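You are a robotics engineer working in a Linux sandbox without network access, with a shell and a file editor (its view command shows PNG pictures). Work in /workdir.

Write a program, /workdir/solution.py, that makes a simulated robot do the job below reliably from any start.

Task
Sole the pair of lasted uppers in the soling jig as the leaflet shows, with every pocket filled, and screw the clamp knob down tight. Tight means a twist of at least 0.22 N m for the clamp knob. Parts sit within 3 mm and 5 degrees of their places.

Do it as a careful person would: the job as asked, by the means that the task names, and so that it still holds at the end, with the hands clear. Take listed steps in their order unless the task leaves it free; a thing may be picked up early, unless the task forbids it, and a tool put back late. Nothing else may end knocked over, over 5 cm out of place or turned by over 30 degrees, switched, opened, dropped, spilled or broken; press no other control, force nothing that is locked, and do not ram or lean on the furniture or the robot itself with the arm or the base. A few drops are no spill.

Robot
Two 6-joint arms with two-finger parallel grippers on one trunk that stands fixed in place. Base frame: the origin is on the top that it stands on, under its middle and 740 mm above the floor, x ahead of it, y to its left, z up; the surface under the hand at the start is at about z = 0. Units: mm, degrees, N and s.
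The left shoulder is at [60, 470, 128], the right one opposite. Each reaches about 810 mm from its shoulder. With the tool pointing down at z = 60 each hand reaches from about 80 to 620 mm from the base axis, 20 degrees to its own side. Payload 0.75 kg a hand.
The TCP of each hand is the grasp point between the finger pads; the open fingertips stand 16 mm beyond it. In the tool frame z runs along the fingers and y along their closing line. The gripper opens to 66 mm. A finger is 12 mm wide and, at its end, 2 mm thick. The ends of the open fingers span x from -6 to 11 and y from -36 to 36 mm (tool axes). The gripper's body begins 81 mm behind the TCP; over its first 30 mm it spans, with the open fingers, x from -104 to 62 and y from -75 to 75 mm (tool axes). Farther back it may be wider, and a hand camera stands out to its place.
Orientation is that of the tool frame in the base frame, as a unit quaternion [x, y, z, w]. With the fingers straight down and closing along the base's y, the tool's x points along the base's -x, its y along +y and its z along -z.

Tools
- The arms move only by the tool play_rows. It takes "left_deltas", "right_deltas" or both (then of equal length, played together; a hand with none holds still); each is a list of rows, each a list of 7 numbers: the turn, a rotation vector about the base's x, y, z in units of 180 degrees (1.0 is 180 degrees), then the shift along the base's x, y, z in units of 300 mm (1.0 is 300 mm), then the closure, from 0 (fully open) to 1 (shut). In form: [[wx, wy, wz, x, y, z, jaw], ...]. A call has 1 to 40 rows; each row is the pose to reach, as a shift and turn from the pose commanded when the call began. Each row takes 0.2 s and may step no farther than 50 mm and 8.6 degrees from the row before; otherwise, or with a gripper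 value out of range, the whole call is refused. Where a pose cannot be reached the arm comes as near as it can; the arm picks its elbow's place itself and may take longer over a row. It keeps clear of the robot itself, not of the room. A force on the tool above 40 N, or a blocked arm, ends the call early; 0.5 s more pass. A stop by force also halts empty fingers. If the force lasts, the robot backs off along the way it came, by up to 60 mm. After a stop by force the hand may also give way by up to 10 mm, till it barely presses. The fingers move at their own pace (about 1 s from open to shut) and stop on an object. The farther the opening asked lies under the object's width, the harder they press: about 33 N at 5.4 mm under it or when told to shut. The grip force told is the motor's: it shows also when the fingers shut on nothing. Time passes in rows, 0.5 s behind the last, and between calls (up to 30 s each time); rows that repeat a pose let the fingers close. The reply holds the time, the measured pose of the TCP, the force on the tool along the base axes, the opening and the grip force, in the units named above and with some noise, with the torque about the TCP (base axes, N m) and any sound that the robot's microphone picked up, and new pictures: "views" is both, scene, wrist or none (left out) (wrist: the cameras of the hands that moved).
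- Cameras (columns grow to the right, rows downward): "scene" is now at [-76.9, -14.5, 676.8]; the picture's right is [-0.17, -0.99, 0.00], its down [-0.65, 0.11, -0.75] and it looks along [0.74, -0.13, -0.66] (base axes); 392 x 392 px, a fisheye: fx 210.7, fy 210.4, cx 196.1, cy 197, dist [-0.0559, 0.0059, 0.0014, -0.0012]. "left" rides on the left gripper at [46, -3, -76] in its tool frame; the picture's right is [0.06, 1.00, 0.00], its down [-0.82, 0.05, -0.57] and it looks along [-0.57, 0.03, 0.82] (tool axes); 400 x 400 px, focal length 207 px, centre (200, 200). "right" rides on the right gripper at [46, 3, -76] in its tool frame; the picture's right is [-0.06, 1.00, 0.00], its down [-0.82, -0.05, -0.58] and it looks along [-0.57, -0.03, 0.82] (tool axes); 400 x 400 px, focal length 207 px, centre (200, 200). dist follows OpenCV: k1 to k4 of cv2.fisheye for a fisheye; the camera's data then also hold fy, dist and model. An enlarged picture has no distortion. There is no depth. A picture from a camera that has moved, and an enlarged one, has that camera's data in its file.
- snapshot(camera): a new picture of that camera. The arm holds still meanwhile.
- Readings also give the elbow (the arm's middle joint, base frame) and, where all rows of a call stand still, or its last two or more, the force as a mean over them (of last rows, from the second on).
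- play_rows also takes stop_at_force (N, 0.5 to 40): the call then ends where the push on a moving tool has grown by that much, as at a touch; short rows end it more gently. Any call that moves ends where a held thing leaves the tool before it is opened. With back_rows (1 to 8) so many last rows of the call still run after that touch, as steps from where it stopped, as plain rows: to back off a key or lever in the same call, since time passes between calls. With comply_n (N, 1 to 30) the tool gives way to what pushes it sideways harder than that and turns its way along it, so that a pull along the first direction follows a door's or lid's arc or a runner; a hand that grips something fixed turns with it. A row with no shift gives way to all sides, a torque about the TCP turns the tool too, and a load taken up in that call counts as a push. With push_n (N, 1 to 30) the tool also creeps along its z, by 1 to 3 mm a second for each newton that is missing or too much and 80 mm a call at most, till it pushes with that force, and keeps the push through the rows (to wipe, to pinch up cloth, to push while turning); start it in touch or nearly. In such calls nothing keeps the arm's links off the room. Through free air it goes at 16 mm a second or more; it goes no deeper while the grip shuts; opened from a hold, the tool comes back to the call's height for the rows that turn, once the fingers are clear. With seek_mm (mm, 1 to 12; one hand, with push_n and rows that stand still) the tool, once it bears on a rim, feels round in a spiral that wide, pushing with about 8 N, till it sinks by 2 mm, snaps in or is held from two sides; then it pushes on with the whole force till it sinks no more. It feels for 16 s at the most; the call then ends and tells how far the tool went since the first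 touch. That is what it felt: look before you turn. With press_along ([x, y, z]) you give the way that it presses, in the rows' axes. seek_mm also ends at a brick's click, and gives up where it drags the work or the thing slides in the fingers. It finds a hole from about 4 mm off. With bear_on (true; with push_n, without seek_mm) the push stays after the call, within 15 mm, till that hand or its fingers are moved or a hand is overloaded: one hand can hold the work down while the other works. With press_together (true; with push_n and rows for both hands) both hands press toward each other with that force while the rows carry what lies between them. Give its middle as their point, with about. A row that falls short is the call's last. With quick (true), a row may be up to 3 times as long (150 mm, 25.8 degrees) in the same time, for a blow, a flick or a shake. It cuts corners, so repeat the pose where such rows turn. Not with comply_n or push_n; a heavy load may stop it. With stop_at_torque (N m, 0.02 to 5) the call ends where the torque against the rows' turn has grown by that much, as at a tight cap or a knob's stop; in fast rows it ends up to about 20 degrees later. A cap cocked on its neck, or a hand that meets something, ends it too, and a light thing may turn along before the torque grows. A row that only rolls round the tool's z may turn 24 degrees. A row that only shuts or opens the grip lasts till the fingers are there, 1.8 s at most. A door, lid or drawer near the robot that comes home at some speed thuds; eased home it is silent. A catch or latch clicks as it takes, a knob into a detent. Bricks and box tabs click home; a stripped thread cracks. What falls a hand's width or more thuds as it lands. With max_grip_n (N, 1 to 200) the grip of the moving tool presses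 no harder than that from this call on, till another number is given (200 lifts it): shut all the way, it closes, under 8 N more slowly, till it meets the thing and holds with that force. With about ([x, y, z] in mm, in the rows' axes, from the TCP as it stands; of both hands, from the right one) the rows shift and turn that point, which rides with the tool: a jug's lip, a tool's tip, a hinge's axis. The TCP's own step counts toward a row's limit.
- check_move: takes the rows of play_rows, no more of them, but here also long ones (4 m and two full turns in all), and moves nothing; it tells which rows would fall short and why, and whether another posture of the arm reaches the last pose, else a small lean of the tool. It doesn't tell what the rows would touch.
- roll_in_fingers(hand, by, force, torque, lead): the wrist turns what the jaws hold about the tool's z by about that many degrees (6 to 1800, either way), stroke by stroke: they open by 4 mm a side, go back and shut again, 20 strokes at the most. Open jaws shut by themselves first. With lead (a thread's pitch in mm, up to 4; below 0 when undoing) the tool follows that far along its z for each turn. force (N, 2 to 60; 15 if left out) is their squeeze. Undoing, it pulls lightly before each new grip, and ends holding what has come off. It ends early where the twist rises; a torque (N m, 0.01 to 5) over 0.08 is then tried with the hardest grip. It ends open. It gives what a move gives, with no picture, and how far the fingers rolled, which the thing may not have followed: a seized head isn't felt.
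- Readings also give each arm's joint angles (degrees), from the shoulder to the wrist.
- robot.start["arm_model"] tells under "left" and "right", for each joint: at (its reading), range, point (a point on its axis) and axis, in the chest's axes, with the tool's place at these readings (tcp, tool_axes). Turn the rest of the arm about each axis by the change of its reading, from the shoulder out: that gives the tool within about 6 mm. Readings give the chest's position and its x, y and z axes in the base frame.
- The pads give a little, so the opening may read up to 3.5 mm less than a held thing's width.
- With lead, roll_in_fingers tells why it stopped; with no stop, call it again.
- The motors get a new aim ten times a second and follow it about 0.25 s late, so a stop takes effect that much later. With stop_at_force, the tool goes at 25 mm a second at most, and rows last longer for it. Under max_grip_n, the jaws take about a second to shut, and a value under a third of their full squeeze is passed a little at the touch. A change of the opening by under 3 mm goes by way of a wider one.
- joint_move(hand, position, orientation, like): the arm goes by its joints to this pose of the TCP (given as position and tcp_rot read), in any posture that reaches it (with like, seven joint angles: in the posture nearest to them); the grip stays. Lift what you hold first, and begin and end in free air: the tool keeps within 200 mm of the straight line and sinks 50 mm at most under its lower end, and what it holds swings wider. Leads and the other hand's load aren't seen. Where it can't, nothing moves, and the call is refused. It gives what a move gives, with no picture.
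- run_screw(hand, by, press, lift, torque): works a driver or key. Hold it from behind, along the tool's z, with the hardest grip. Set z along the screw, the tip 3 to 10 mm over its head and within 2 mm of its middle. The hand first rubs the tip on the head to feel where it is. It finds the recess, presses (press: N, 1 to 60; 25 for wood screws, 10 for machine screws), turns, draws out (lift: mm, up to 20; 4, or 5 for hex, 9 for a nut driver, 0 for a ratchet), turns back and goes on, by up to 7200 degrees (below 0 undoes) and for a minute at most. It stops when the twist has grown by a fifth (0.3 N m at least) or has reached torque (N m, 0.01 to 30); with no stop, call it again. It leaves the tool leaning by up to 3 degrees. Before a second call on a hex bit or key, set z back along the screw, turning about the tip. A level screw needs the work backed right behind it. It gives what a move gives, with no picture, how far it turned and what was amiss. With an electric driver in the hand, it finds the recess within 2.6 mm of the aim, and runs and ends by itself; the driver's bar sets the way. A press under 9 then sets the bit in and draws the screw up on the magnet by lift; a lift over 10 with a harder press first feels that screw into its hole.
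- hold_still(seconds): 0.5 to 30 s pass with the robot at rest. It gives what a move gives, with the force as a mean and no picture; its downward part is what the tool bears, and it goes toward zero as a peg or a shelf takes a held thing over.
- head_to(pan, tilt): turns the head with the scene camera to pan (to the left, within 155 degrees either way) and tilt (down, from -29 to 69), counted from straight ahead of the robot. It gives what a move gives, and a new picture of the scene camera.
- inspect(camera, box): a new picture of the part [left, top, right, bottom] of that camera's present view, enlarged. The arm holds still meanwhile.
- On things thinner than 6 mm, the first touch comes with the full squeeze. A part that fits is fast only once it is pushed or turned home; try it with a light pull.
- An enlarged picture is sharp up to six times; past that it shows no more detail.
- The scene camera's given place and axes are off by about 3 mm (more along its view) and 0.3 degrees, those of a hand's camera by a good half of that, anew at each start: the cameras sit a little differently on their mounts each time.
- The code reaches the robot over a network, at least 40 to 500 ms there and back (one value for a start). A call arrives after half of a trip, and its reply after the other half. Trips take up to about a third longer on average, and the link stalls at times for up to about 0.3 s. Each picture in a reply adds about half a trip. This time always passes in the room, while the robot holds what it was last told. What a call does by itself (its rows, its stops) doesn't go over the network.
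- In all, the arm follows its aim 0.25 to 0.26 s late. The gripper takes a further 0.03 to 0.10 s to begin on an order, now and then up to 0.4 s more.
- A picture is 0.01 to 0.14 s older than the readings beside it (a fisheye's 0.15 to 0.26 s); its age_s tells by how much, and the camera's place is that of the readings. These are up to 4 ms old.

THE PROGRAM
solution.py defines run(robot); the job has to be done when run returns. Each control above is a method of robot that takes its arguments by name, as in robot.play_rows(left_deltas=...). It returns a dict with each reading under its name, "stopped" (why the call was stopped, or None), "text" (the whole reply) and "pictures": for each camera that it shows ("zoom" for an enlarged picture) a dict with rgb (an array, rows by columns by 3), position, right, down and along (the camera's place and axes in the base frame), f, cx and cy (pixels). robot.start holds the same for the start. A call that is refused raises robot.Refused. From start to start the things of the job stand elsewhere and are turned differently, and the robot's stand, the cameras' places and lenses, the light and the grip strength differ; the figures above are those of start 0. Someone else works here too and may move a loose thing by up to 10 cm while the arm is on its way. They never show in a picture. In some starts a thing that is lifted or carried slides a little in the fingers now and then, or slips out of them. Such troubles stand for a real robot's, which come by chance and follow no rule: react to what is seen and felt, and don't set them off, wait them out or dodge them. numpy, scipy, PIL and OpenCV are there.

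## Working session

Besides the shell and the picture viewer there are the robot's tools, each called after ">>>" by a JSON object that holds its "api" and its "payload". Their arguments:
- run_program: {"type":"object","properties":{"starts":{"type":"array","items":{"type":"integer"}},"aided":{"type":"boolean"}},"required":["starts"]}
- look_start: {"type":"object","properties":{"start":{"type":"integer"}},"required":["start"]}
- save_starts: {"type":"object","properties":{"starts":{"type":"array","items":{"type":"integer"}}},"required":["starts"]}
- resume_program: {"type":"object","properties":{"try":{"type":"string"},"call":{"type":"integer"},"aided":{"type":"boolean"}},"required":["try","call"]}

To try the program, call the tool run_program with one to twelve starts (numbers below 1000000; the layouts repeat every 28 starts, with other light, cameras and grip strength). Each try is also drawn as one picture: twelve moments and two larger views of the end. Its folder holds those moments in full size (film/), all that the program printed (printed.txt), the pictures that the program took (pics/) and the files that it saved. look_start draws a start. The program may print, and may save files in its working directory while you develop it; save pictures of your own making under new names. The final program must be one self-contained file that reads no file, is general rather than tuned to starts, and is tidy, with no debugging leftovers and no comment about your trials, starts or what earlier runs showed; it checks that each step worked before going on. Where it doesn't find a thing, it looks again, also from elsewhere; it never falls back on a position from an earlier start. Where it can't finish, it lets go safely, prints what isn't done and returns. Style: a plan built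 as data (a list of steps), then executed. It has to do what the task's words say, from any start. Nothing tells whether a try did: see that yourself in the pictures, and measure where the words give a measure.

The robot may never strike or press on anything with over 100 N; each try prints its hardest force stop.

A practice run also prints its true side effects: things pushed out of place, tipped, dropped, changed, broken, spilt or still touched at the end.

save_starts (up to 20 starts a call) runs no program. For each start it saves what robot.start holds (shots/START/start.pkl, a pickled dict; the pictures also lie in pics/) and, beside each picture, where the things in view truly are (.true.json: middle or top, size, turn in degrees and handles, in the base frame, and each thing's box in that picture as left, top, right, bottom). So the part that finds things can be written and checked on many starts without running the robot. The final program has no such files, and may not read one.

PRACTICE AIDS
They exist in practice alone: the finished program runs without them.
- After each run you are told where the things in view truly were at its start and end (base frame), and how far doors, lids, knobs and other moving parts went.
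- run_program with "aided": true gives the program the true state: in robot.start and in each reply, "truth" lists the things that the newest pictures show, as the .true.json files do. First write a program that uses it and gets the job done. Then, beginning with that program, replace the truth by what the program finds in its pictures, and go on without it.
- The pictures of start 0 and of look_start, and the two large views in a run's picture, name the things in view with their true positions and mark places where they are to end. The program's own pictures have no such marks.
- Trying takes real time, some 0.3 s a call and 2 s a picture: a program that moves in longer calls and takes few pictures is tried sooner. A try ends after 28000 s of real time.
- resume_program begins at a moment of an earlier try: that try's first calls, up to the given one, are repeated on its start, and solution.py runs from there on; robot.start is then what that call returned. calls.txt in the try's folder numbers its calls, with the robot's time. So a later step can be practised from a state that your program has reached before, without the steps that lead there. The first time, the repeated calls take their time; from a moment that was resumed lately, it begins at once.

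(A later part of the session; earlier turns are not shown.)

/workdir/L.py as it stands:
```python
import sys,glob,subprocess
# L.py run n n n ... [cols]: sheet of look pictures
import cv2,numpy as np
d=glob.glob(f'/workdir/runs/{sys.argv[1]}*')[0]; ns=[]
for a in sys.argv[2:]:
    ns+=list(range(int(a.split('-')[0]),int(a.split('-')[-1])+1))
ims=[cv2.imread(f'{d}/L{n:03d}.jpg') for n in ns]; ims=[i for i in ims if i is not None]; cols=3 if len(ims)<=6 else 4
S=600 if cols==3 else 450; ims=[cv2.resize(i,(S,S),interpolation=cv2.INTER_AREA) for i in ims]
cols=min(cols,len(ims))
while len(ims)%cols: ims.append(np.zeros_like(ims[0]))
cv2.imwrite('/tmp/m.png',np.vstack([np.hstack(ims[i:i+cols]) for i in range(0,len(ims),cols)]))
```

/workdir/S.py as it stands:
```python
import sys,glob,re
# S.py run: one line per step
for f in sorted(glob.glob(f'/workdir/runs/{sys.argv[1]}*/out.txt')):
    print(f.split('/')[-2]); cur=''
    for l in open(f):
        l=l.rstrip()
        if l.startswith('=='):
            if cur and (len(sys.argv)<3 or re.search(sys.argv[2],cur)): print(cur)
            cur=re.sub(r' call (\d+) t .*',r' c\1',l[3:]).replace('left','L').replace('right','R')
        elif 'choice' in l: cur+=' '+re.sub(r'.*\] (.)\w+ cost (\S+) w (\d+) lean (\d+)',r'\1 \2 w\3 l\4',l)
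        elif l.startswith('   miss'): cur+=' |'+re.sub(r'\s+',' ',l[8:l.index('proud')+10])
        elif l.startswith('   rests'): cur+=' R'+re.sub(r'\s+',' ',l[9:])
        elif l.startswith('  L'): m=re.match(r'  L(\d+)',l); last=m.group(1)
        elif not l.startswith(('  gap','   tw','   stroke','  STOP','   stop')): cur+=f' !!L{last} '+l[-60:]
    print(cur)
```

View /workdir/start0/pics/000_scene.png

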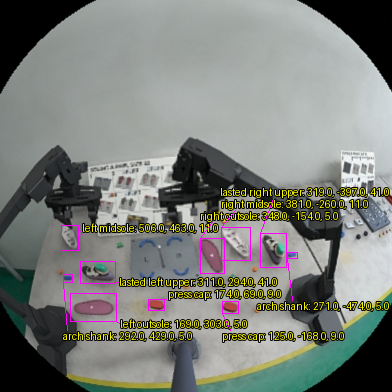

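```bash
cd /workdir && python S.py 021_start8; python S.py 021_start2; cat m_ref.py | head -5; sed -n 1,60p runs/021_start8/out.txt
```

```text
021_start8
L outsole c30 l 3.2 w56 l0 |[ 0.7 -0.8 0.5 0.2 -1.1 0.1] proud 1.9  R[-0.2 -0. -0.5 1.4 -2. 0.1]
R outsole c47 r 2.9 w56 l0 |[ 0.4 1.7 2.9 0.3 -0.8 -0.3] proud 4.1  |[ 0.4 -0.2 1. 0.1 -1.2 0.1] proud 2.7  R[ 0. -0.2 -0.2 -1.7 -1.6 -0. ]
L midsole c68 l 3.7 w56 l0 |[ 0.4 -0.4 -0.5 -0.6 -0.3 -0.2] proud 0.1  R[ 0. -0.4 -0.2 -0.3 -0.3 -0.2]
R midsole c85 r 2.8 w56 l6 |[ 0.9 0.8 -0.4 0.3 0.5 -0. ] proud 0.3  R[ 0.1 0.3 0.1 -0.2 0.1 -0.2]
L arch shank c103 l 3.2 w34 l6 !!L44 left arch shank: the arch shank is not where it should be
L arch shank c117 l 3.1 w34 l6 |[-0.6 -0.4 9.6 -0.3 -0.3 -0.1] proud 3.6  |[ 0.3 -0.5 10.9 -2.6 -0.5 -0.1] proud 5.2  |[ 0.6 -0.6 10.6 -2.1 0. -0.1] proud 4.8  |[-0.7 -0.5 10.8 -2.5 -0.4 0.1] proud 5.1  R[ 0.2 -0.1 2.1 0.6 0.5 0.1]
R arch shank c149 r 2.6 w34 l0 |[ 0. 0.4 6.2 -0.3 0.3 0.1] proud 0.3  R[ 0.8 -0.2 2.3 1.4 1. 0.2]
L heel light c166 l 3.6 w18 l12 |[-0.2 -0.9 9.9 -1.8 -0.3 0.4] proud 4.2  |[-0.5 -1.3 9.9 -0.6 -0.3 0.3] proud 4.0  |[-0.5 -1.4 10.8 -1.3 -0. -0.1] proud 5.0  |[-0.9 -1.6 11.7 -1.4 -0. 0.8] proud 5.9  R[-0. -0.1 1. 0. -0.1 0.1]
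R heel light c198 r 3.6 w18 l12 |[-0.6 -0.3 6.1 -0.3 -0.1 0. ] proud 0.1  R[ 0.2 -0.2 2.2 1.2 0.4 -0.4]
L heel pad c217 l 4.7 w18 l12 |[ 4. -2.3 7.7 0.3 -1.9 0.4] proud 1.9  R[ 0.2 -0.1 4.1 0.3 -0.2 0. ]
L outer pad c236 l 4.9 w18 l0 |[-0.7 0.1 8.6 0.2 1.7 0.3] proud 2.8  R[-0. -0.2 1.4 0.3 -0.3 0.1]
L inner pad c255 l 4.8 w18 l12 |[-1.7 -2.4 8.6 -0.8 0.5 0.6] proud 2.6  R[ 0.1 -0.5 2.8 0.4 -0.4 0. ]
R heel pad c272 r 4.6 w18 l12 |[ 1.5 -0.2 4.2 0. -2.5 -0.1] proud -1.5 R[ 0. 0. 0.6 -0.2 0.3 -0. ]
R outer pad c290 r 4.3 w18 l0 |[ 0.2 0.2 4.7 0.3 0.3 -0.3] proud -1.3 R[-0. -0.1 1.5 -0. -0.9 0. ]
R inner pad c308 r 3.8 w18 l6 |[ 0.2 0.9 6.4 0.3 -0.3 -0.6] proud 0.4  R[ 0.1 -0. 4.6 -0.2 -0.7 0. ]
L upper c326 l 2.5 w18 l0 |[ 2.3 0.1 6.6 -1.2 -1.3 -0.4] proud 8.6  |[ 1.2 0.4 4.3 -0.5 -2.8 0.4] proud 8.1  |[ 1.8 -0.1 4.7 -0.5 -2.2 0.1] proud 7.7  |[-3.2 -1.3 9. -1.4 -0.6 -0.3] proud 10.3 R[ 0. 0.8 2.8 -8.4 -1.6 -0.7]
R upper c356 r 2.5 w18 l0 |[-0.4 0.9 -0. 0.2 -0.2 -0.5] proud 0.3  R[ 0.1 0.3 0.6 -0. -0.5 0.3]
L cap c376 l 3.5 w28 l0 |[ 3. -1.3 8.9 0.9 0.6 0.4] proud 9.3  |[ 1.7 0.9 8.2 1.2 0.5 -0.1] proud 8.6  |[ 0.7 2. 8.1 1.1 0.1 -0.2] proud 8.4  |[1.6 1.9 7.8 1.2 0.1 0.3] proud 8.1  R[ 0.6 -0.5 1.3 -4.4 2.9 -1.4]
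R cap c408 r 3.9 w28 l6 |[ 0. -1.4 0.1 -0.2 0.3 -0.1] proud 0.2  R[-0. -0.6 0. 0.5 0.1 0.2]
press bar c427 r 4.4 w28 l6 |[ 0.2 -0.4 1.2 0.2 0.4 -0.3] proud 1.8  R[-0.1 -0.3 1.9 0.2 1. -0.4]
clamp knob c445 r 3.2 w36 l6 |[ 0.4 -0.6 1.5 0.4 -0.1 0.6] proud 1.6  R[ 0.4 0.3 0.5 0.9 -0.5 0.1]
tightening c464 !!L279   wrench right 0.0 !!L306    tight 136.6 !!L306 END calls 550 t 1381.4 real 1873
021_start2
L outsole c30 l 3.0 w56 l0 |[ 0.7 0.1 0.8 0.2 -0.9 0. ] proud 2.0  R[-0.1 0.1 -0.1 1.5 -1.3 0.2]
R outsole c48 r 2.9 w56 l0 |[ 0.4 0.5 1. 0. -1.1 0.1] proud 2.6  R[-0.1 -0.4 -0.2 -1.4 -1.3 -0.2]
L midsole c65 l 3.2 w56 l0 |[ 0.1 -0.7 -0.8 -0.3 -0.4 -0.2] proud -0.2 R[-0.3 0.1 -0.5 -0.9 -0.3 0. ]
R midsole c83 r 3.2 w56 l6 |[ 0.2 1.1 -1. 0.5 -0.3 0.4] proud -0.4 R[-0.1 0.7 -0.6 0.7 -0.2 0.3]
L arch shank c101 l 2.8 w34 l0 |[ 0.2 -0.2 4.3 -0. 0. 0.3] proud -1.8 R[ 0.1 -0.6 3. 1.7 0.1 -0. ]
R arch shank c121 r 2.6 w34 l0 |[ 0.6 -0.2 6.4 -0.7 -0.4 -0.5] proud 0.5  R[ 0.2 -0.5 3.3 1.8 0. -0.1]
L heel light c138 l 3.6 w18 l12 |[ 0.5 -0. 8. -0.9 -0. 0.3] proud 2.1  R[-0.4 -0.2 1.8 0.6 -0.4 -0.3]
R heel light c157 r 3.4 w18 l12 |[ 1.1 0.9 5.7 -0.9 0.1 -0.2] proud -0.2 R[ 0.4 -0.1 0.5 0.2 0.7 0.2]
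L heel pad c176 l 4.3 w18 l6 |[ 0.9 0.6 5.1 0.1 -1.1 -0.1] proud -0.8 R[ 0. -0. 0.7 0. -0.1 0.1]
L outer pad c194 l 5.2 w18 l0 |[ 0.7 -0.4 3.3 -0.1 -0.4 0.3] proud -2.7 R[-0.1 -0.4 1.5 0.9 -0.9 0. ]
L inner pad c213 l 4.1 w18 l6 |[-1.5 -1.2 9.1 -0.8 0.7 -0.2] proud 3.2  |[-0.7 0. 7.7 -0.2 0.3 -0.6] proud 1.7  R[ 0.2 -0.3 2.6 0.5 -0.1 0.1]
R heel pad c234 r 4.7 w18 l12 |[ 1.9 0.1 4.2 -0.1 -0.9 -0.2] proud -1.8 R[ 0. 0.1 0.6 -0.2 -0. 0. ]
R outer pad c255 r 4.6 w18 l0 |[ 0.9 0.5 2.7 0.4 -0.8 -0.3] proud -3.3 R[ 0. -0.3 2.2 0.4 -0.7 -0. ]
R inner pad c275 r 6.5 w18 l20 |[-1.8 0.6 7.6 0.4 0.8 -0.2] proud 1.7  R[ 0.1 -0.6 2.6 0.8 -0.4 -0. ]
L upper c292 l 2.6 w18 l0 |[-2.4 0.1 4.4 -0.1 0.9 0.5] proud 5.6  |[-2.3 0.5 4.4 0.4 0.9 0.5] proud 5.6  |[ 2.4 0. 3.6 -0.8 -1.5 -0.2] proud 5.7  |[-2.9 0.6 4.3 -0.1 1.3 0.8] proud 6.0  R[-2.6 -0.1 4.1 -0.4 1.5 0.2]
R upper c324 r 2.4 w18 l0 |[ 0.9 0.9 -0.3 0.2 -0.3 0.1] proud 0.1  R[ 0.9 0.5 0.6 0. -0.6 0.4]
L cap c342 l 3.5 w28 l0 |[-0.4 0.3 5.3 1.1 -0.5 -0. ] proud 5.6  |[ 4.3 0.6 9.5 0.9 0.7 -0.1] proud 10.0 |[ 0. 1. 5.6 1. -0.9 -0.3] proud 6.1  |[ 1.7 0.6 5.7 0.9 -0.8 -0.2] proud 6.2  R[ 0.7 -0.4 5.9 0. -1.1 0. ]
R cap c374 r 4.0 w28 l6 |[ 0.3 0.4 0. 0.4 -0.4 -0.3] proud 0.2  R[-0.1 0.2 0.6 -0.1 0.5 -0.8]
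press bar c393 r 3.1 w28 l6 |[-1.8 0.1 6.3 1.3 1.5 0.1] proud 8.7  R[-0.3 0.2 4.8 -0.9 3.1 0.1]
clamp knob c410 r 2.9 w36 l6 |[ 0.4 0. 1.9 0. -0.7 0. ] proud 2.1  R[-0.3 0.1 1.3 0.4 -0.5 0.1]
tightening c431 !!L222   wrench right 0.0 !!L258    tight 137.1 !!L258 END calls 606 t 1498.6 real 2090
exec(open('dev.py').read())
def collect(runs,want,pred):
    """looks in which a thing whose kind name contains want lies still"""
    out=[]
    for r in runs:
  L1 jig:0.85/371 sur 1.6 arm [ 5.6 -4.5 -3.1] own [ 0. -0.  0.  0.  0.  0.]
  L2 jig:0.85/354 sur 1.7 arm [ 1.5  0.6 -0.7] own [ 0. -0. -0. -0. -0.  0.]
  L3 jig:0.82/355 sur 2.8 arm [1.2 0.8 0. ] own [-0.  0.  0.  0.  0. -0.]
  L4 jig:0.80/342 sur 2.3 arm [ 1.  -1.6  0.2] own [ 0.   0.  -0.  -0.  -0.  -0.1]
  L5 jig:0.82/355 sur 1.1 arm [ 0.6 -0.  -0.3] own [ 0.  0.  0.  0. -0. -0.]
  L6 jig:0.93/361 sur 0.6 arm [ 1.7  4.9 -2.3] own [ 0. -0. -0. -0.  0.  0.]
  L7 jig:0.94/308 sur 1.4 arm [-0.9 -1.1  0.1] own [ 0. -0. -0.  0. -0.  0.]
  L8 jig:0.89/353 sur 1.1 arm [0.9 0.5 0.7] own [ 0. -0.  0. -0. -0.  0.]
  L9 jig:0.92/354 sur 1.6 arm [0.6 0.  0.1] own [-0. -0.  0. -0.  0. -0.]
  L10 jig:0.90/339 sur 1.2 arm [-0.1  0.7 -0.2] own [ 0. -0. -0. -0. -0.  0.]
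== left outsole call 30 t 77
  choice left outsole 0 [423. 172.] left cost 3.2 w 56 lean 0 
  L11 t outsole 0:0.66/341 sur 1.9 arm [-0.1 -1.4  0.2] own [ 2.   0.4 -0.   0.  -0.  -0.2]
  L12 t outsole 0:0.66/341 sur 1.9 arm [-0.1 -1.4  0.2] own [ 2.   0.4 -0.   0.  -0.  -0.2]
  L13 t outsole 0:0.66/341 sur 1.9 arm [-0.1 -1.4  0.2] own [ 2.   0.4 -0.   0.  -0.  -0.2]
  L14 t outsole 0:0.68/417 sur 0.8 arm [ 0.   0.2 -0.1] own [ 0.3 -0.4 -0.   0.  -0.  -0.1]
  L15 t outsole 0:0.68/417 sur 0.8 arm [ 0.   0.2 -0.1] own [ 0.3 -0.4 -0.   0.  -0.  -0.1]
  L16 t outsole 0:0.68/417 sur 0.8 arm [ 0.   0.2 -0.1] own [ 0.3 -0.4 -0.   0.  -0.  -0.1]
  gap 0.0 -> 56.2 33.2N z 19.0 F [ 5.19 -4.55  8.65]
  L17 t outsole 0:0.76/451 jig:0.70/74 sur 1.7 arm [ 0.3  0.6 -0.1] own [ 0.4  0.1 -0.6 -1.2 -0.7  0. ]
  L18 t outsole 0:0.76/452 jig:0.63/103 sur 2.5 arm [-0.1 -0.2  0.4] own [ 0.1 -0.  -0.1 -0.6 -0.2  0. ]
  L19 t outsole 0:0.76/453 jig:0.67/138 sur 2.2 arm [0.1 0.1 0.1] own [-0.2 -0.1  0.1 -0.6 -1.   0. ]
   miss [ 0.7 -0.8  0.5  0.2 -1.1  0.1] proud 1.9 [-5.8  6.4  6.8]
  gap 61.1 -> 61.4 0.4N z 29.8 F [-3.85  3.58  4.98]
  L20 t outsole 0:0.74/400 sur 3.4 arm [ 0.1  0.4 -0.5] own [-0.2 -0.  -0.5  1.4 -2.   0.1]
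   rests [-0.2 -0.  -0.5  1.4 -2.   0.1]
== right outsole call 47 t 106
  choice right outsole 1 [ 430. -242.] right cost 2.9 w 56 lean 0 
  L21 t outsole 1:0.87/345 sur 0.9 arm [0.8 0.1 0.3] own [-0.3  0.5  0.  -0.  -0.   0.1]
  L22 t outsole 1:0.88/416 sur 1.6 arm [ 0.2 -0.3 -0.4] own [ 0.6  0.4 -0.1 -0.  -0.  -0. ]
  gap 0.0 -> 56.3 33.1N z 18.2 F [5.65 3.64 9.01]
  L23 t outsole 1:0.86/443 jig:0.98/70 sur 1.7 arm [-0.   0.6  0.1] own [ 0.6  0.1 -0.8  1.6 -0.7 -0.3]
  L24 t outsole 1:0.87/443 jig:0.96/90 sur 1.2 arm [-0.  -0.1 -0.2] own [ 0.2  0.  -0.   0.5 -0.2 -0.1]
  L25 t outsole 1:0.84/444 jig:0.88/126 sur 1.8 arm [ 0.  -0.   0.2] own [-0.2  0.   0.1  0.1 -0.9  0.1]
   miss [ 0.4  1.7  2.9  0.3 -0.8 -0.3] proud 4.1 [-9.6 -9.3  8.8]
  L26 t outsole 1:0.86/443 jig:0.92/108 sur 1.7 arm [-0.  -0.3  0. ] own [ 0.1  0.   0.  -0.  -0.2  0. ]
  L27 t outsole 1:0.85/447 jig:0.90/140 sur 2.5 arm [0.  0.3 0. ] own [-0.2  0.   0.2  0.3 -1.1  0.1]
   miss [ 0.4 -0.2  1.   0.1 -1.2  0.1] proud 2.7 [ 2.1  2.4 11.3]
  gap 61.1 -> 61.2 0.1N z 31.6 F [-5.61 -5.92 -1.4 ]
  L28 t outsole 1:0.89/392 sur 1.3 arm [-0.  -0.1 -0. ] own [ 0.  -0.2 -0.2 -1.7 -1.6 -0. ]
   rests [ 0.  -0.2 -0.2 -1.7 -1.6 -0. ]
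== left midsole call 68 t 143
  choice left midsole 2 [544. 261.] left cost 3.7 w 56 lean 0 
  L29 t midsole 2:0.92/350 sur 1.8 arm [ 0.3 -0.  -1. ] own [ 2.8  2.1 -0.1 -0.   0.  -0. ]
  L30 t midsole 2:0.84/446 sur 2.3 arm [-0.1 -0.2 -0.8] own [ 0.1 -0.1 -0.1 -0.  -0.  -0.1]
  gap 0.0 -> 54.8 32.4N z 30.5 F [ 4.75 -1.99  6.42]
  L31 t midsole 2:0.73/490 t outsole 0:0.00/0 sur 1.5 arm [0.3 0.3 0.3] own [-0.4  0.  -0.3  0.4 -0.3 -0. ]
  L32 t midsole 2:0.75/490 t outsole 0:0.00/0 sur 0.7 arm [0.2 0.1 0.1] own [-0.  0.  0.  0.  0. -0.]
  L33 t midsole 2:0.75/489 t outsole 0:0.00/0 sur 0.7 arm [ 0. -0. -0.] own [-0.  -0.  -0.1  0.2  0.3  0. ]
   miss [ 0.4 -0.4 -0.5 -0.6 -0.3 -0.2] proud 0.1 [-8.5 12.1  3.6]
  gap 60.9 -> 60.7 0.0N z 44.4 F [-6.94  8.64  0.86]
  L34 t midsole 2:0.83/422 sur 1.8 arm [ 0.5  0.1 -0.2] own [ 0.  -0.4 -0.2 -0.3 -0.3 -0.2]
   rests [ 0.  -0.4 -0.2 -0.3 -0.3 -0.2]
== right midsole call 85 t 174
  choice right midsole 3 [ 506. -449.] right cost 2.8 w 56 lean 6 
  L35 t midsole 3:0.93/338 sur 2.6 arm [-0.9 -0.5 -1.6] own [-0.4  1.4 -0.1 -0.   0.   0.3]
  L36 t midsole 3:0.96/441 sur 2.4 arm [-0.  -0.  -0.7] own [-0.1  0.1 -0.1 -0.   0.1 -0. ]
  gap 0.0 -> 55.2 33.2N z 31.1 F [ 3.55 -0.52  7.18]
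  L37 t midsole 3:0.82/491 t outsole 1:0.00/0 sur 3.4 arm [0.6 0.8 0.4] own [ 1.6  0.1 -0.9 -0.5  0.  -0.1]
  L38 t midsole 3:0.86/491 t outsole 1:0.01/21 sur 1.3 arm [0.  0.  0.3] own [ 0.  0. -0. -0. -0. -0.]
```

```bash
cd /workdir && for s in 10 4; do python S.py 021_start$s '!!' | cut -c1-260; done; python S.py 023_start10 | cut -c1-260 | head -8; grep -h "SOUND" runs/02*/out.txt | sort | uniq -c | head; ls runs/021_start10 | grep -v "^L\|^state" 
```

```text
021_start10
L outsole c30 l 2.7 w56 l6 !!L12 ng left the tool; the commanded pose is now the measured one
R outsole c77 r 2.7 w56 l6 !!L26  after the stop); the commanded pose is now the measured one
R outsole c93 r 2.7 w56 l6 !!L28  after the stop); the commanded pose is now the measured one
R outsole c110 r 2.7 w56 l6 !!L30  after the stop); the commanded pose is now the measured one
R outsole c125 r 2.7 w56 l6 !!L32  after the stop); the commanded pose is now the measured one
R outsole c140 r 2.7 w56 l6 !!L34  after the stop); the commanded pose is now the measured one
R outsole c157 r 2.7 w56 l6 !!L36  after the stop); the commanded pose is now the measured one !!L36 pper, left cap, right cap, press bar, clamp knob, tightening !!L36 END calls 167 t 325.7 real 460
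021_start4
L outer pad c196 l 4.2 w18 l0 !!L88 ng left the tool; the commanded pose is now the measured one
press bar c390 !!L188 press bar: the press bar cannot be reached
press bar c399 !!L188 press bar: the press bar cannot be reached
press bar c406 !!L188 press bar: the press bar cannot be reached
press bar c413 !!L188 press bar: the press bar cannot be reached
press bar c420 !!L188 press bar: the press bar cannot be reached
press bar c427 !!L188 press bar: the press bar cannot be reached !!L188 Not done: press bar, clamp knob, tightening !!L188 END calls 427 t 1020.0 real 1346
023_start10
L outsole c30 l 2.7 w56 l6 !!L12 ng left the tool; the commanded pose is now the measured one
L outsole c50 !!L12 left outsole: the left outsole cannot be reached
L outsole c57 !!L12 left outsole: the left outsole cannot be reached
L outsole c64 !!L12 left outsole: the left outsole cannot be reached
L outsole c71 !!L12 left outsole: the left outsole cannot be reached
L outsole c78 !!L12 left outsole: the left outsole cannot be reached !!L12 END calls 78 t 188.3 real 324
calls.txt
film
film.png
log.pkl
out.txt
pics
printed.txt
solution.py
```

```bash
cd /workdir && sed -n 11,60p runs/021_start10/out.txt | cut -c1-330; echo; sed -n 11,30p runs/023_start10/out.txt | cut -c1-330; grep -B8 -A12 "left the tool" runs/021_start4/out.txt | cut -c1-250 | head -40
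```

```text
== left outsole call 30 t 76
  choice left outsole 0 [339. 162.] left cost 2.7 w 56 lean 6 
  L11 t outsole 0:0.81/351 sur 3.4 arm [-2.6 -1.2  0.5] own [-1.6  0.9  0.   0.  -0.   0. ]
  L12 t outsole 0:0.81/430 sur 0.7 arm [ 0.   0.  -0.1] own [ 0.3 -0.1 -0.   0.  -0.  -0.1]
  gap 0.0 -> 56.3 20.3N z 18.0 F [-2.33  2.8   4.33]
  STOP play_rows stopped in row 4 (left hand): the held thing left the tool; the commanded pose is now the measured one
left outsole: the move was stopped: stopped in row 4 (left hand): the held thing left the tool; the commanded pose is now the measured one
  gap 8.0 -> 7.9 0.1N z 41.6 F [ 0.61 -0.72 -0.08]
== left outsole call 49 t 102
  choice left outsole 0 [338. 163.] left cost 2.7 w 56 lean 6 
  L13 t outsole 0:0.80/363 sur 1.4 arm [-0.3 -0.2  0.3] own [-0.8  0.3  0.   0.  -0.  -0. ]
  L14 t outsole 0:0.82/434 sur 1.0 arm [-0.   0.1 -0.2] own [ 0.3 -0.  -0.1  0.  -0.  -0.2]
  gap 0.0 -> 56.4 20.0N z 19.4 F [-0.16 -0.12  6.52]
  L15 t outsole 0:0.87/461 jig:0.87/85 sur 2.2 arm [-0.1  0.5  0. ] own [ 1.4 -0.1  0.4 -1.6 -1.4 -0. ]
  L16 t outsole 0:0.86/456 jig:0.93/93 sur 0.8 arm [-0.   0.1 -0. ] own [ 0.3 -0.   0.  -0.6 -0.3 -0. ]
  L17 t outsole 0:0.84/464 jig:0.92/132 sur 3.7 arm [-0.1  0.2 -0.2] own [-0.5 -0.   0.2 -0.2 -2.3 -0.1]
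   miss [ 0.4 -0.7  1.9 -0.6 -2.3 -0. ] proud 5.3 [-6.5  7.1  9.4]
  L18 t outsole 0:0.84/464 jig:0.93/119 sur 1.1 arm [0.1 0.  0.1] own [ 0.2 -0.   0.1 -0.2 -0.4 -0. ]
  L19 t outsole 0:0.84/468 jig:0.90/143 sur 3.3 arm [-0.  -0.1  0. ] own [-0.4 -0.   0.3 -0.2 -2.2 -0.1]
   miss [ 0.2 -0.7  1.8 -0.2 -2.2 -0.2] proud 4.9 [-4.9  7.   7.5]
  L20 t outsole 0:0.84/468 jig:0.94/121 sur 0.9 arm [ 0.1 -0.1  0. ] own [ 0.2  0.   0.1  0.  -0.3 -0. ]
  L21 t outsole 0:0.83/473 jig:0.94/129 sur 4.3 arm [ 0.   0.2 -0.1] own [-0.6 -0.   0.2  0.  -2.8 -0.1]
   miss [ 2.  -1.1  2.5 -1.  -2.6  0.1] proud 6.4 [-1.6  2.4 10.3]
  L22 t outsole 0:0.84/474 jig:0.92/121 sur 2.1 arm [ 0.  -0.2  0.3] own [ 0.2  0.   0.1 -0.1 -0.4 -0. ]
  L23 t outsole 0:0.82/477 jig:0.95/155 sur 2.0 arm [-0.2  0.1 -0.2] own [-0.  -0.   0.1  0.1 -0.7 -0. ]
   miss [-1.3  0.2  1.7 -0.5 -0.6  0.6] proud 2.7 [ 1.8 -2.9  9.7]
  gap 61.1 -> 61.5 0.1N z 31.4 F [ 1.37 -2.36  5.35]
  L24 t outsole 0:0.77/429 sur 2.3 arm [-0.3  0.1  0. ] own [-0.5  0.7  0.1  0.2 -1.1  0.1]
   rests [-0.5  0.7  0.1  0.2 -1.1  0.1]
== right outsole call 77 t 163
  choice right outsole 1 [ 288. -210.] right cost 2.7 w 56 lean 6 
  L25 t outsole 1:0.85/333 sur 2.5 arm [0.7 0.1 1.1] own [-2.2  5.7  0.1  0.  -0.  -0.3]
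  L26 t outsole 1:0.83/434 sur 1.1 arm [-0.2  0.2  0.1] own [-0.4  0.7  0.   0.  -0.   0. ]
  STOP play_rows stopped in row 4 (right hand): the force on the tool passed its limit at 48 N (the readings are from after the stop); the commanded pose is now the measured one
right outsole: the move was stopped: stopped in row 4 (right hand): the force on the tool passed its limit at 48 N (the readings are from after the stop); the commanded pose is now the measured one
== right outsole call 93 t 184
  choice right outsole 1 [ 288. -212.] right cost 2.7 w 56 lean 6 
  L27 t outsole 1:0.85/332 sur 1.4 arm [0.2 0.2 0.1] own [-1.9  4.1  0.   0.  -0.  -0.3]
  L28 t outsole 1:0.84/435 sur 1.5 arm [-0.1  0.2  0.4] own [-0.8  0.7  0.1  0.  -0.  -0. ]
  STOP play_rows stopped in row 4 (right hand): the force on the tool passed its limit at 40 N (the readings are from after the stop); the commanded pose is now the measured one
right outsole: the move was stopped: stopped in row 4 (right hand): the force on the tool passed its limit at 40 N (the readings are from after the stop); the commanded pose is now the measured one
== right outsole call 110 t 212
  choice right outsole 1 [ 288. -212.] right cost 2.7 w 56 lean 6 
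  L29 t outsole 1:0.84/328 sur 1.4 arm [0.2 0.1 0.2] own [-1.7  3.5  0.   0.  -0.  -0.4]
  L30 t outsole 1:0.84/433 sur 1.2 arm [ 0.   0.1 -0.1] own [-0.6  0.8 -0.   0.  -0.   0. ]
  STOP play_rows stopped in row 4 (right hand): the force on the tool passed its limit at 49 N (the readings are from after the stop); the commanded pose is now the measured one
right outsole: the move was stopped: stopped in row 4 (right hand): the force on the tool passed its limit at 49 N (the readings are from after the stop); the commanded pose is now the measured one
== right outsole call 125 t 241
  choice right outsole 1 [ 289. -213.] right cost 2.7 w 56 lean 6 
  L31 t outsole 1:0.84/336 sur 1.1 arm [0.1 0.1 0.1] own [-1.4  2.7  0.   0.  -0.  -0.4]

== left outsole call 30 t 77
  choice left outsole 0 [339. 162.] left cost 2.7 w 56 lean 6 
  L11 t outsole 0:0.81/348 sur 3.4 arm [-2.8 -1.4  0.3] own [-1.8  0.6  0.   0.  -0.  -0. ]
  L12 t outsole 0:0.83/431 sur 0.7 arm [-0.   0.2 -0. ] own [ 0.2 -0.1 -0.   0.  -0.  -0.2]
  gap 0.0 -> 56.5 19.9N z 17.5 F [0.26 1.36 5.68]
  STOP play_rows stopped in row 5 (left hand): the held thing left the tool; the commanded pose is now the measured one
left outsole: the move was stopped: stopped in row 5 (left hand): the held thing left the tool; the commanded pose is now the measured one
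  gap 8.0 -> 7.9 0.0N z 67.6 F [ 0.93 -1.49  0.4 ]
== left outsole call 50 t 106
left outsole: the left outsole cannot be reached
== left outsole call 57 t 124
left outsole: the left outsole cannot be reached
== left outsole call 64 t 143
left outsole: the left outsole cannot be reached
== left outsole call 71 t 165
left outsole: the left outsole cannot be reached
== left outsole call 78 t 188
left outsole: the left outsole cannot be reached
END calls 78 t 188.3 real 324
  L85 shion pad 9:0.71/23 sur 1.3 arm [0.  0.2 0.1] own [-0.  -0.2  0.7  0.2 -0.6  0. ]
  L86 shion pad 9:0.71/23 sur 1.3 arm [0.  0.2 0.1] own [-0.  -0.2  0.7  0.2 -0.6  0. ]
   rests [-0.  -0.2  0.7  0.2 -0.6  0. ]
== left outer pad call 196 t 469
  choice cushion pad 13 [ 52. 129.] left cost 4.2 w 18 lean 0 
  L87 hion pad 13:0.96/38 sur 0.4 arm [0.1 0.  0.1] own [-0.1 -1.2  0.  -0.  -0.   0.1]
  L88 hion pad 13:0.87/55 sur 0.5 arm [-0.  -0.  -0.2] own [ 0.   0.1 -0.  -0.  -0.  -0.4]
  gap 0.0 -> 16.7 32.9N z 24.8 F [-0.23 -5.21 -1.71]
  STOP play_rows stopped in row 16 (left hand): the held thing left the tool; the commanded pose is now the measured one
left outer pad: the move was stopped: stopped in row 16 (left hand): the held thing left the tool; the commanded pose is now the measured one
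  gap 8.3 -> 7.9 0.1N z 63.6 F [ 2.19 -5.32 -2.93]
== left outer pad call 217 t 502
  choice cushion pad 13 [170. 139.] left cost 4.2 w 18 lean 0 
  L89 hion pad 13:0.88/39 sur 1.6 arm [0.7 0.3 0.1] own [-0.2 -0.   0.  -0.  -0.   1.5]
  L90 hion pad 13:0.77/55 sur 1.1 arm [ 0.1 -0.3 -0. ] own [-0.2 -0.2 -0.  -0.  -0.  -3.2]
  gap 0.0 -> 16.3 33.5N z 18.5 F [-1.4   2.58  3.21]
  L91 hion pad 13:0.61/61 t midsole 2:0.81/418 sur 3.1 arm [ 0.6 -0.3  0.3] own [-0.4  0.2 -0.1 -0.5 -0.8  0.1]
  L92 hion pad 13:0.61/61 t midsole 2:0.81/418 sur 3.1 arm [ 0.6 -0.3  0.3] own [-0.4  0.2 -0.1 -0.5 -0.7  0.1]
  L93 hion pad 13:0.61/61 t midsole 2:0.81/418 sur 3.1 arm [ 0.6 -0.3  0.3] own [-0.4  0.2 -0.1 -0.5 -0.7  0.1]
  L94 hion pad 13:0.49/61 t midsole 2:0.79/397 sur 2.9 arm [ 0.2 -0.4 -0.1] own [ 0.   0.   0.  -0.4 -1.9  0.2]
  L95 hion pad 13:0.49/61 t midsole 2:0.79/397 sur 2.9 arm [ 0.2 -0.4 -0.1] own [ 0.  -0.  -0.1 -0.4 -1.8  0.2]
  L96 hion pad 13:0.49/61 t midsole 2:0.79/397 sur 2.9 arm [ 0.2 -0.4 -0.1] own [ 0.  -0.  -0.1 -0.4 -1.8  0.2]
```

View /workdir/runs/023_start10/film.png

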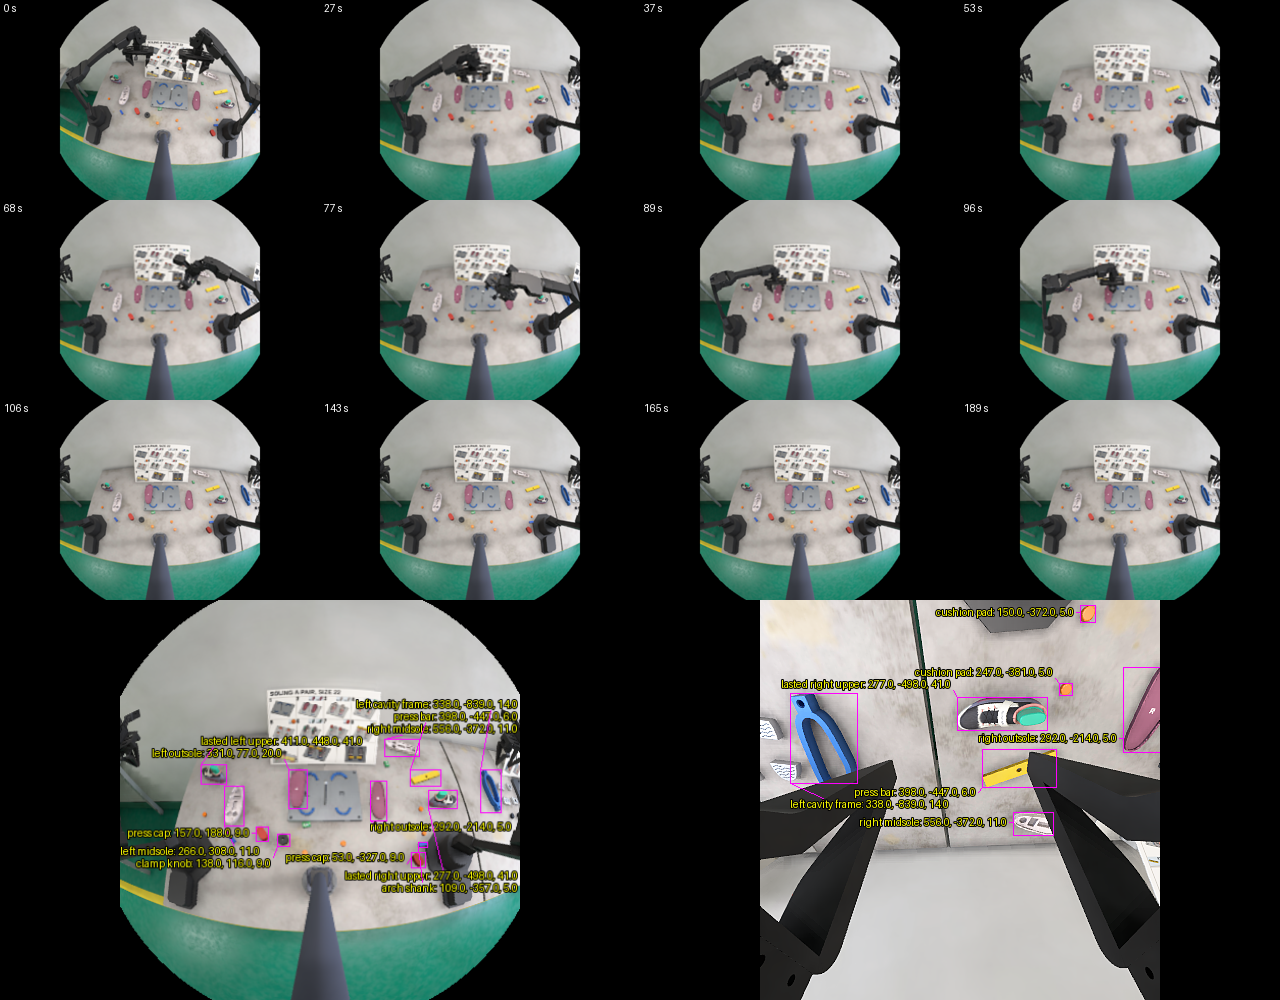

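```bash
cd /workdir && sed -n 78,88p runs/021_start10/calls.txt | cut -c1-220; python L.py 021_start10 25 26 28
```

```text
78 169.5 s play_rows
79 173.1 s play_rows
80 173.2 s snapshot
81 174.7 s play_rows
82 174.7 s snapshot
83 176.5 s play_rows
84 178.1 s play_rows
85 178.9 s joint_move
86 182.6 s play_rows
87 183.7 s head_to
88 183.9 s inspect
```

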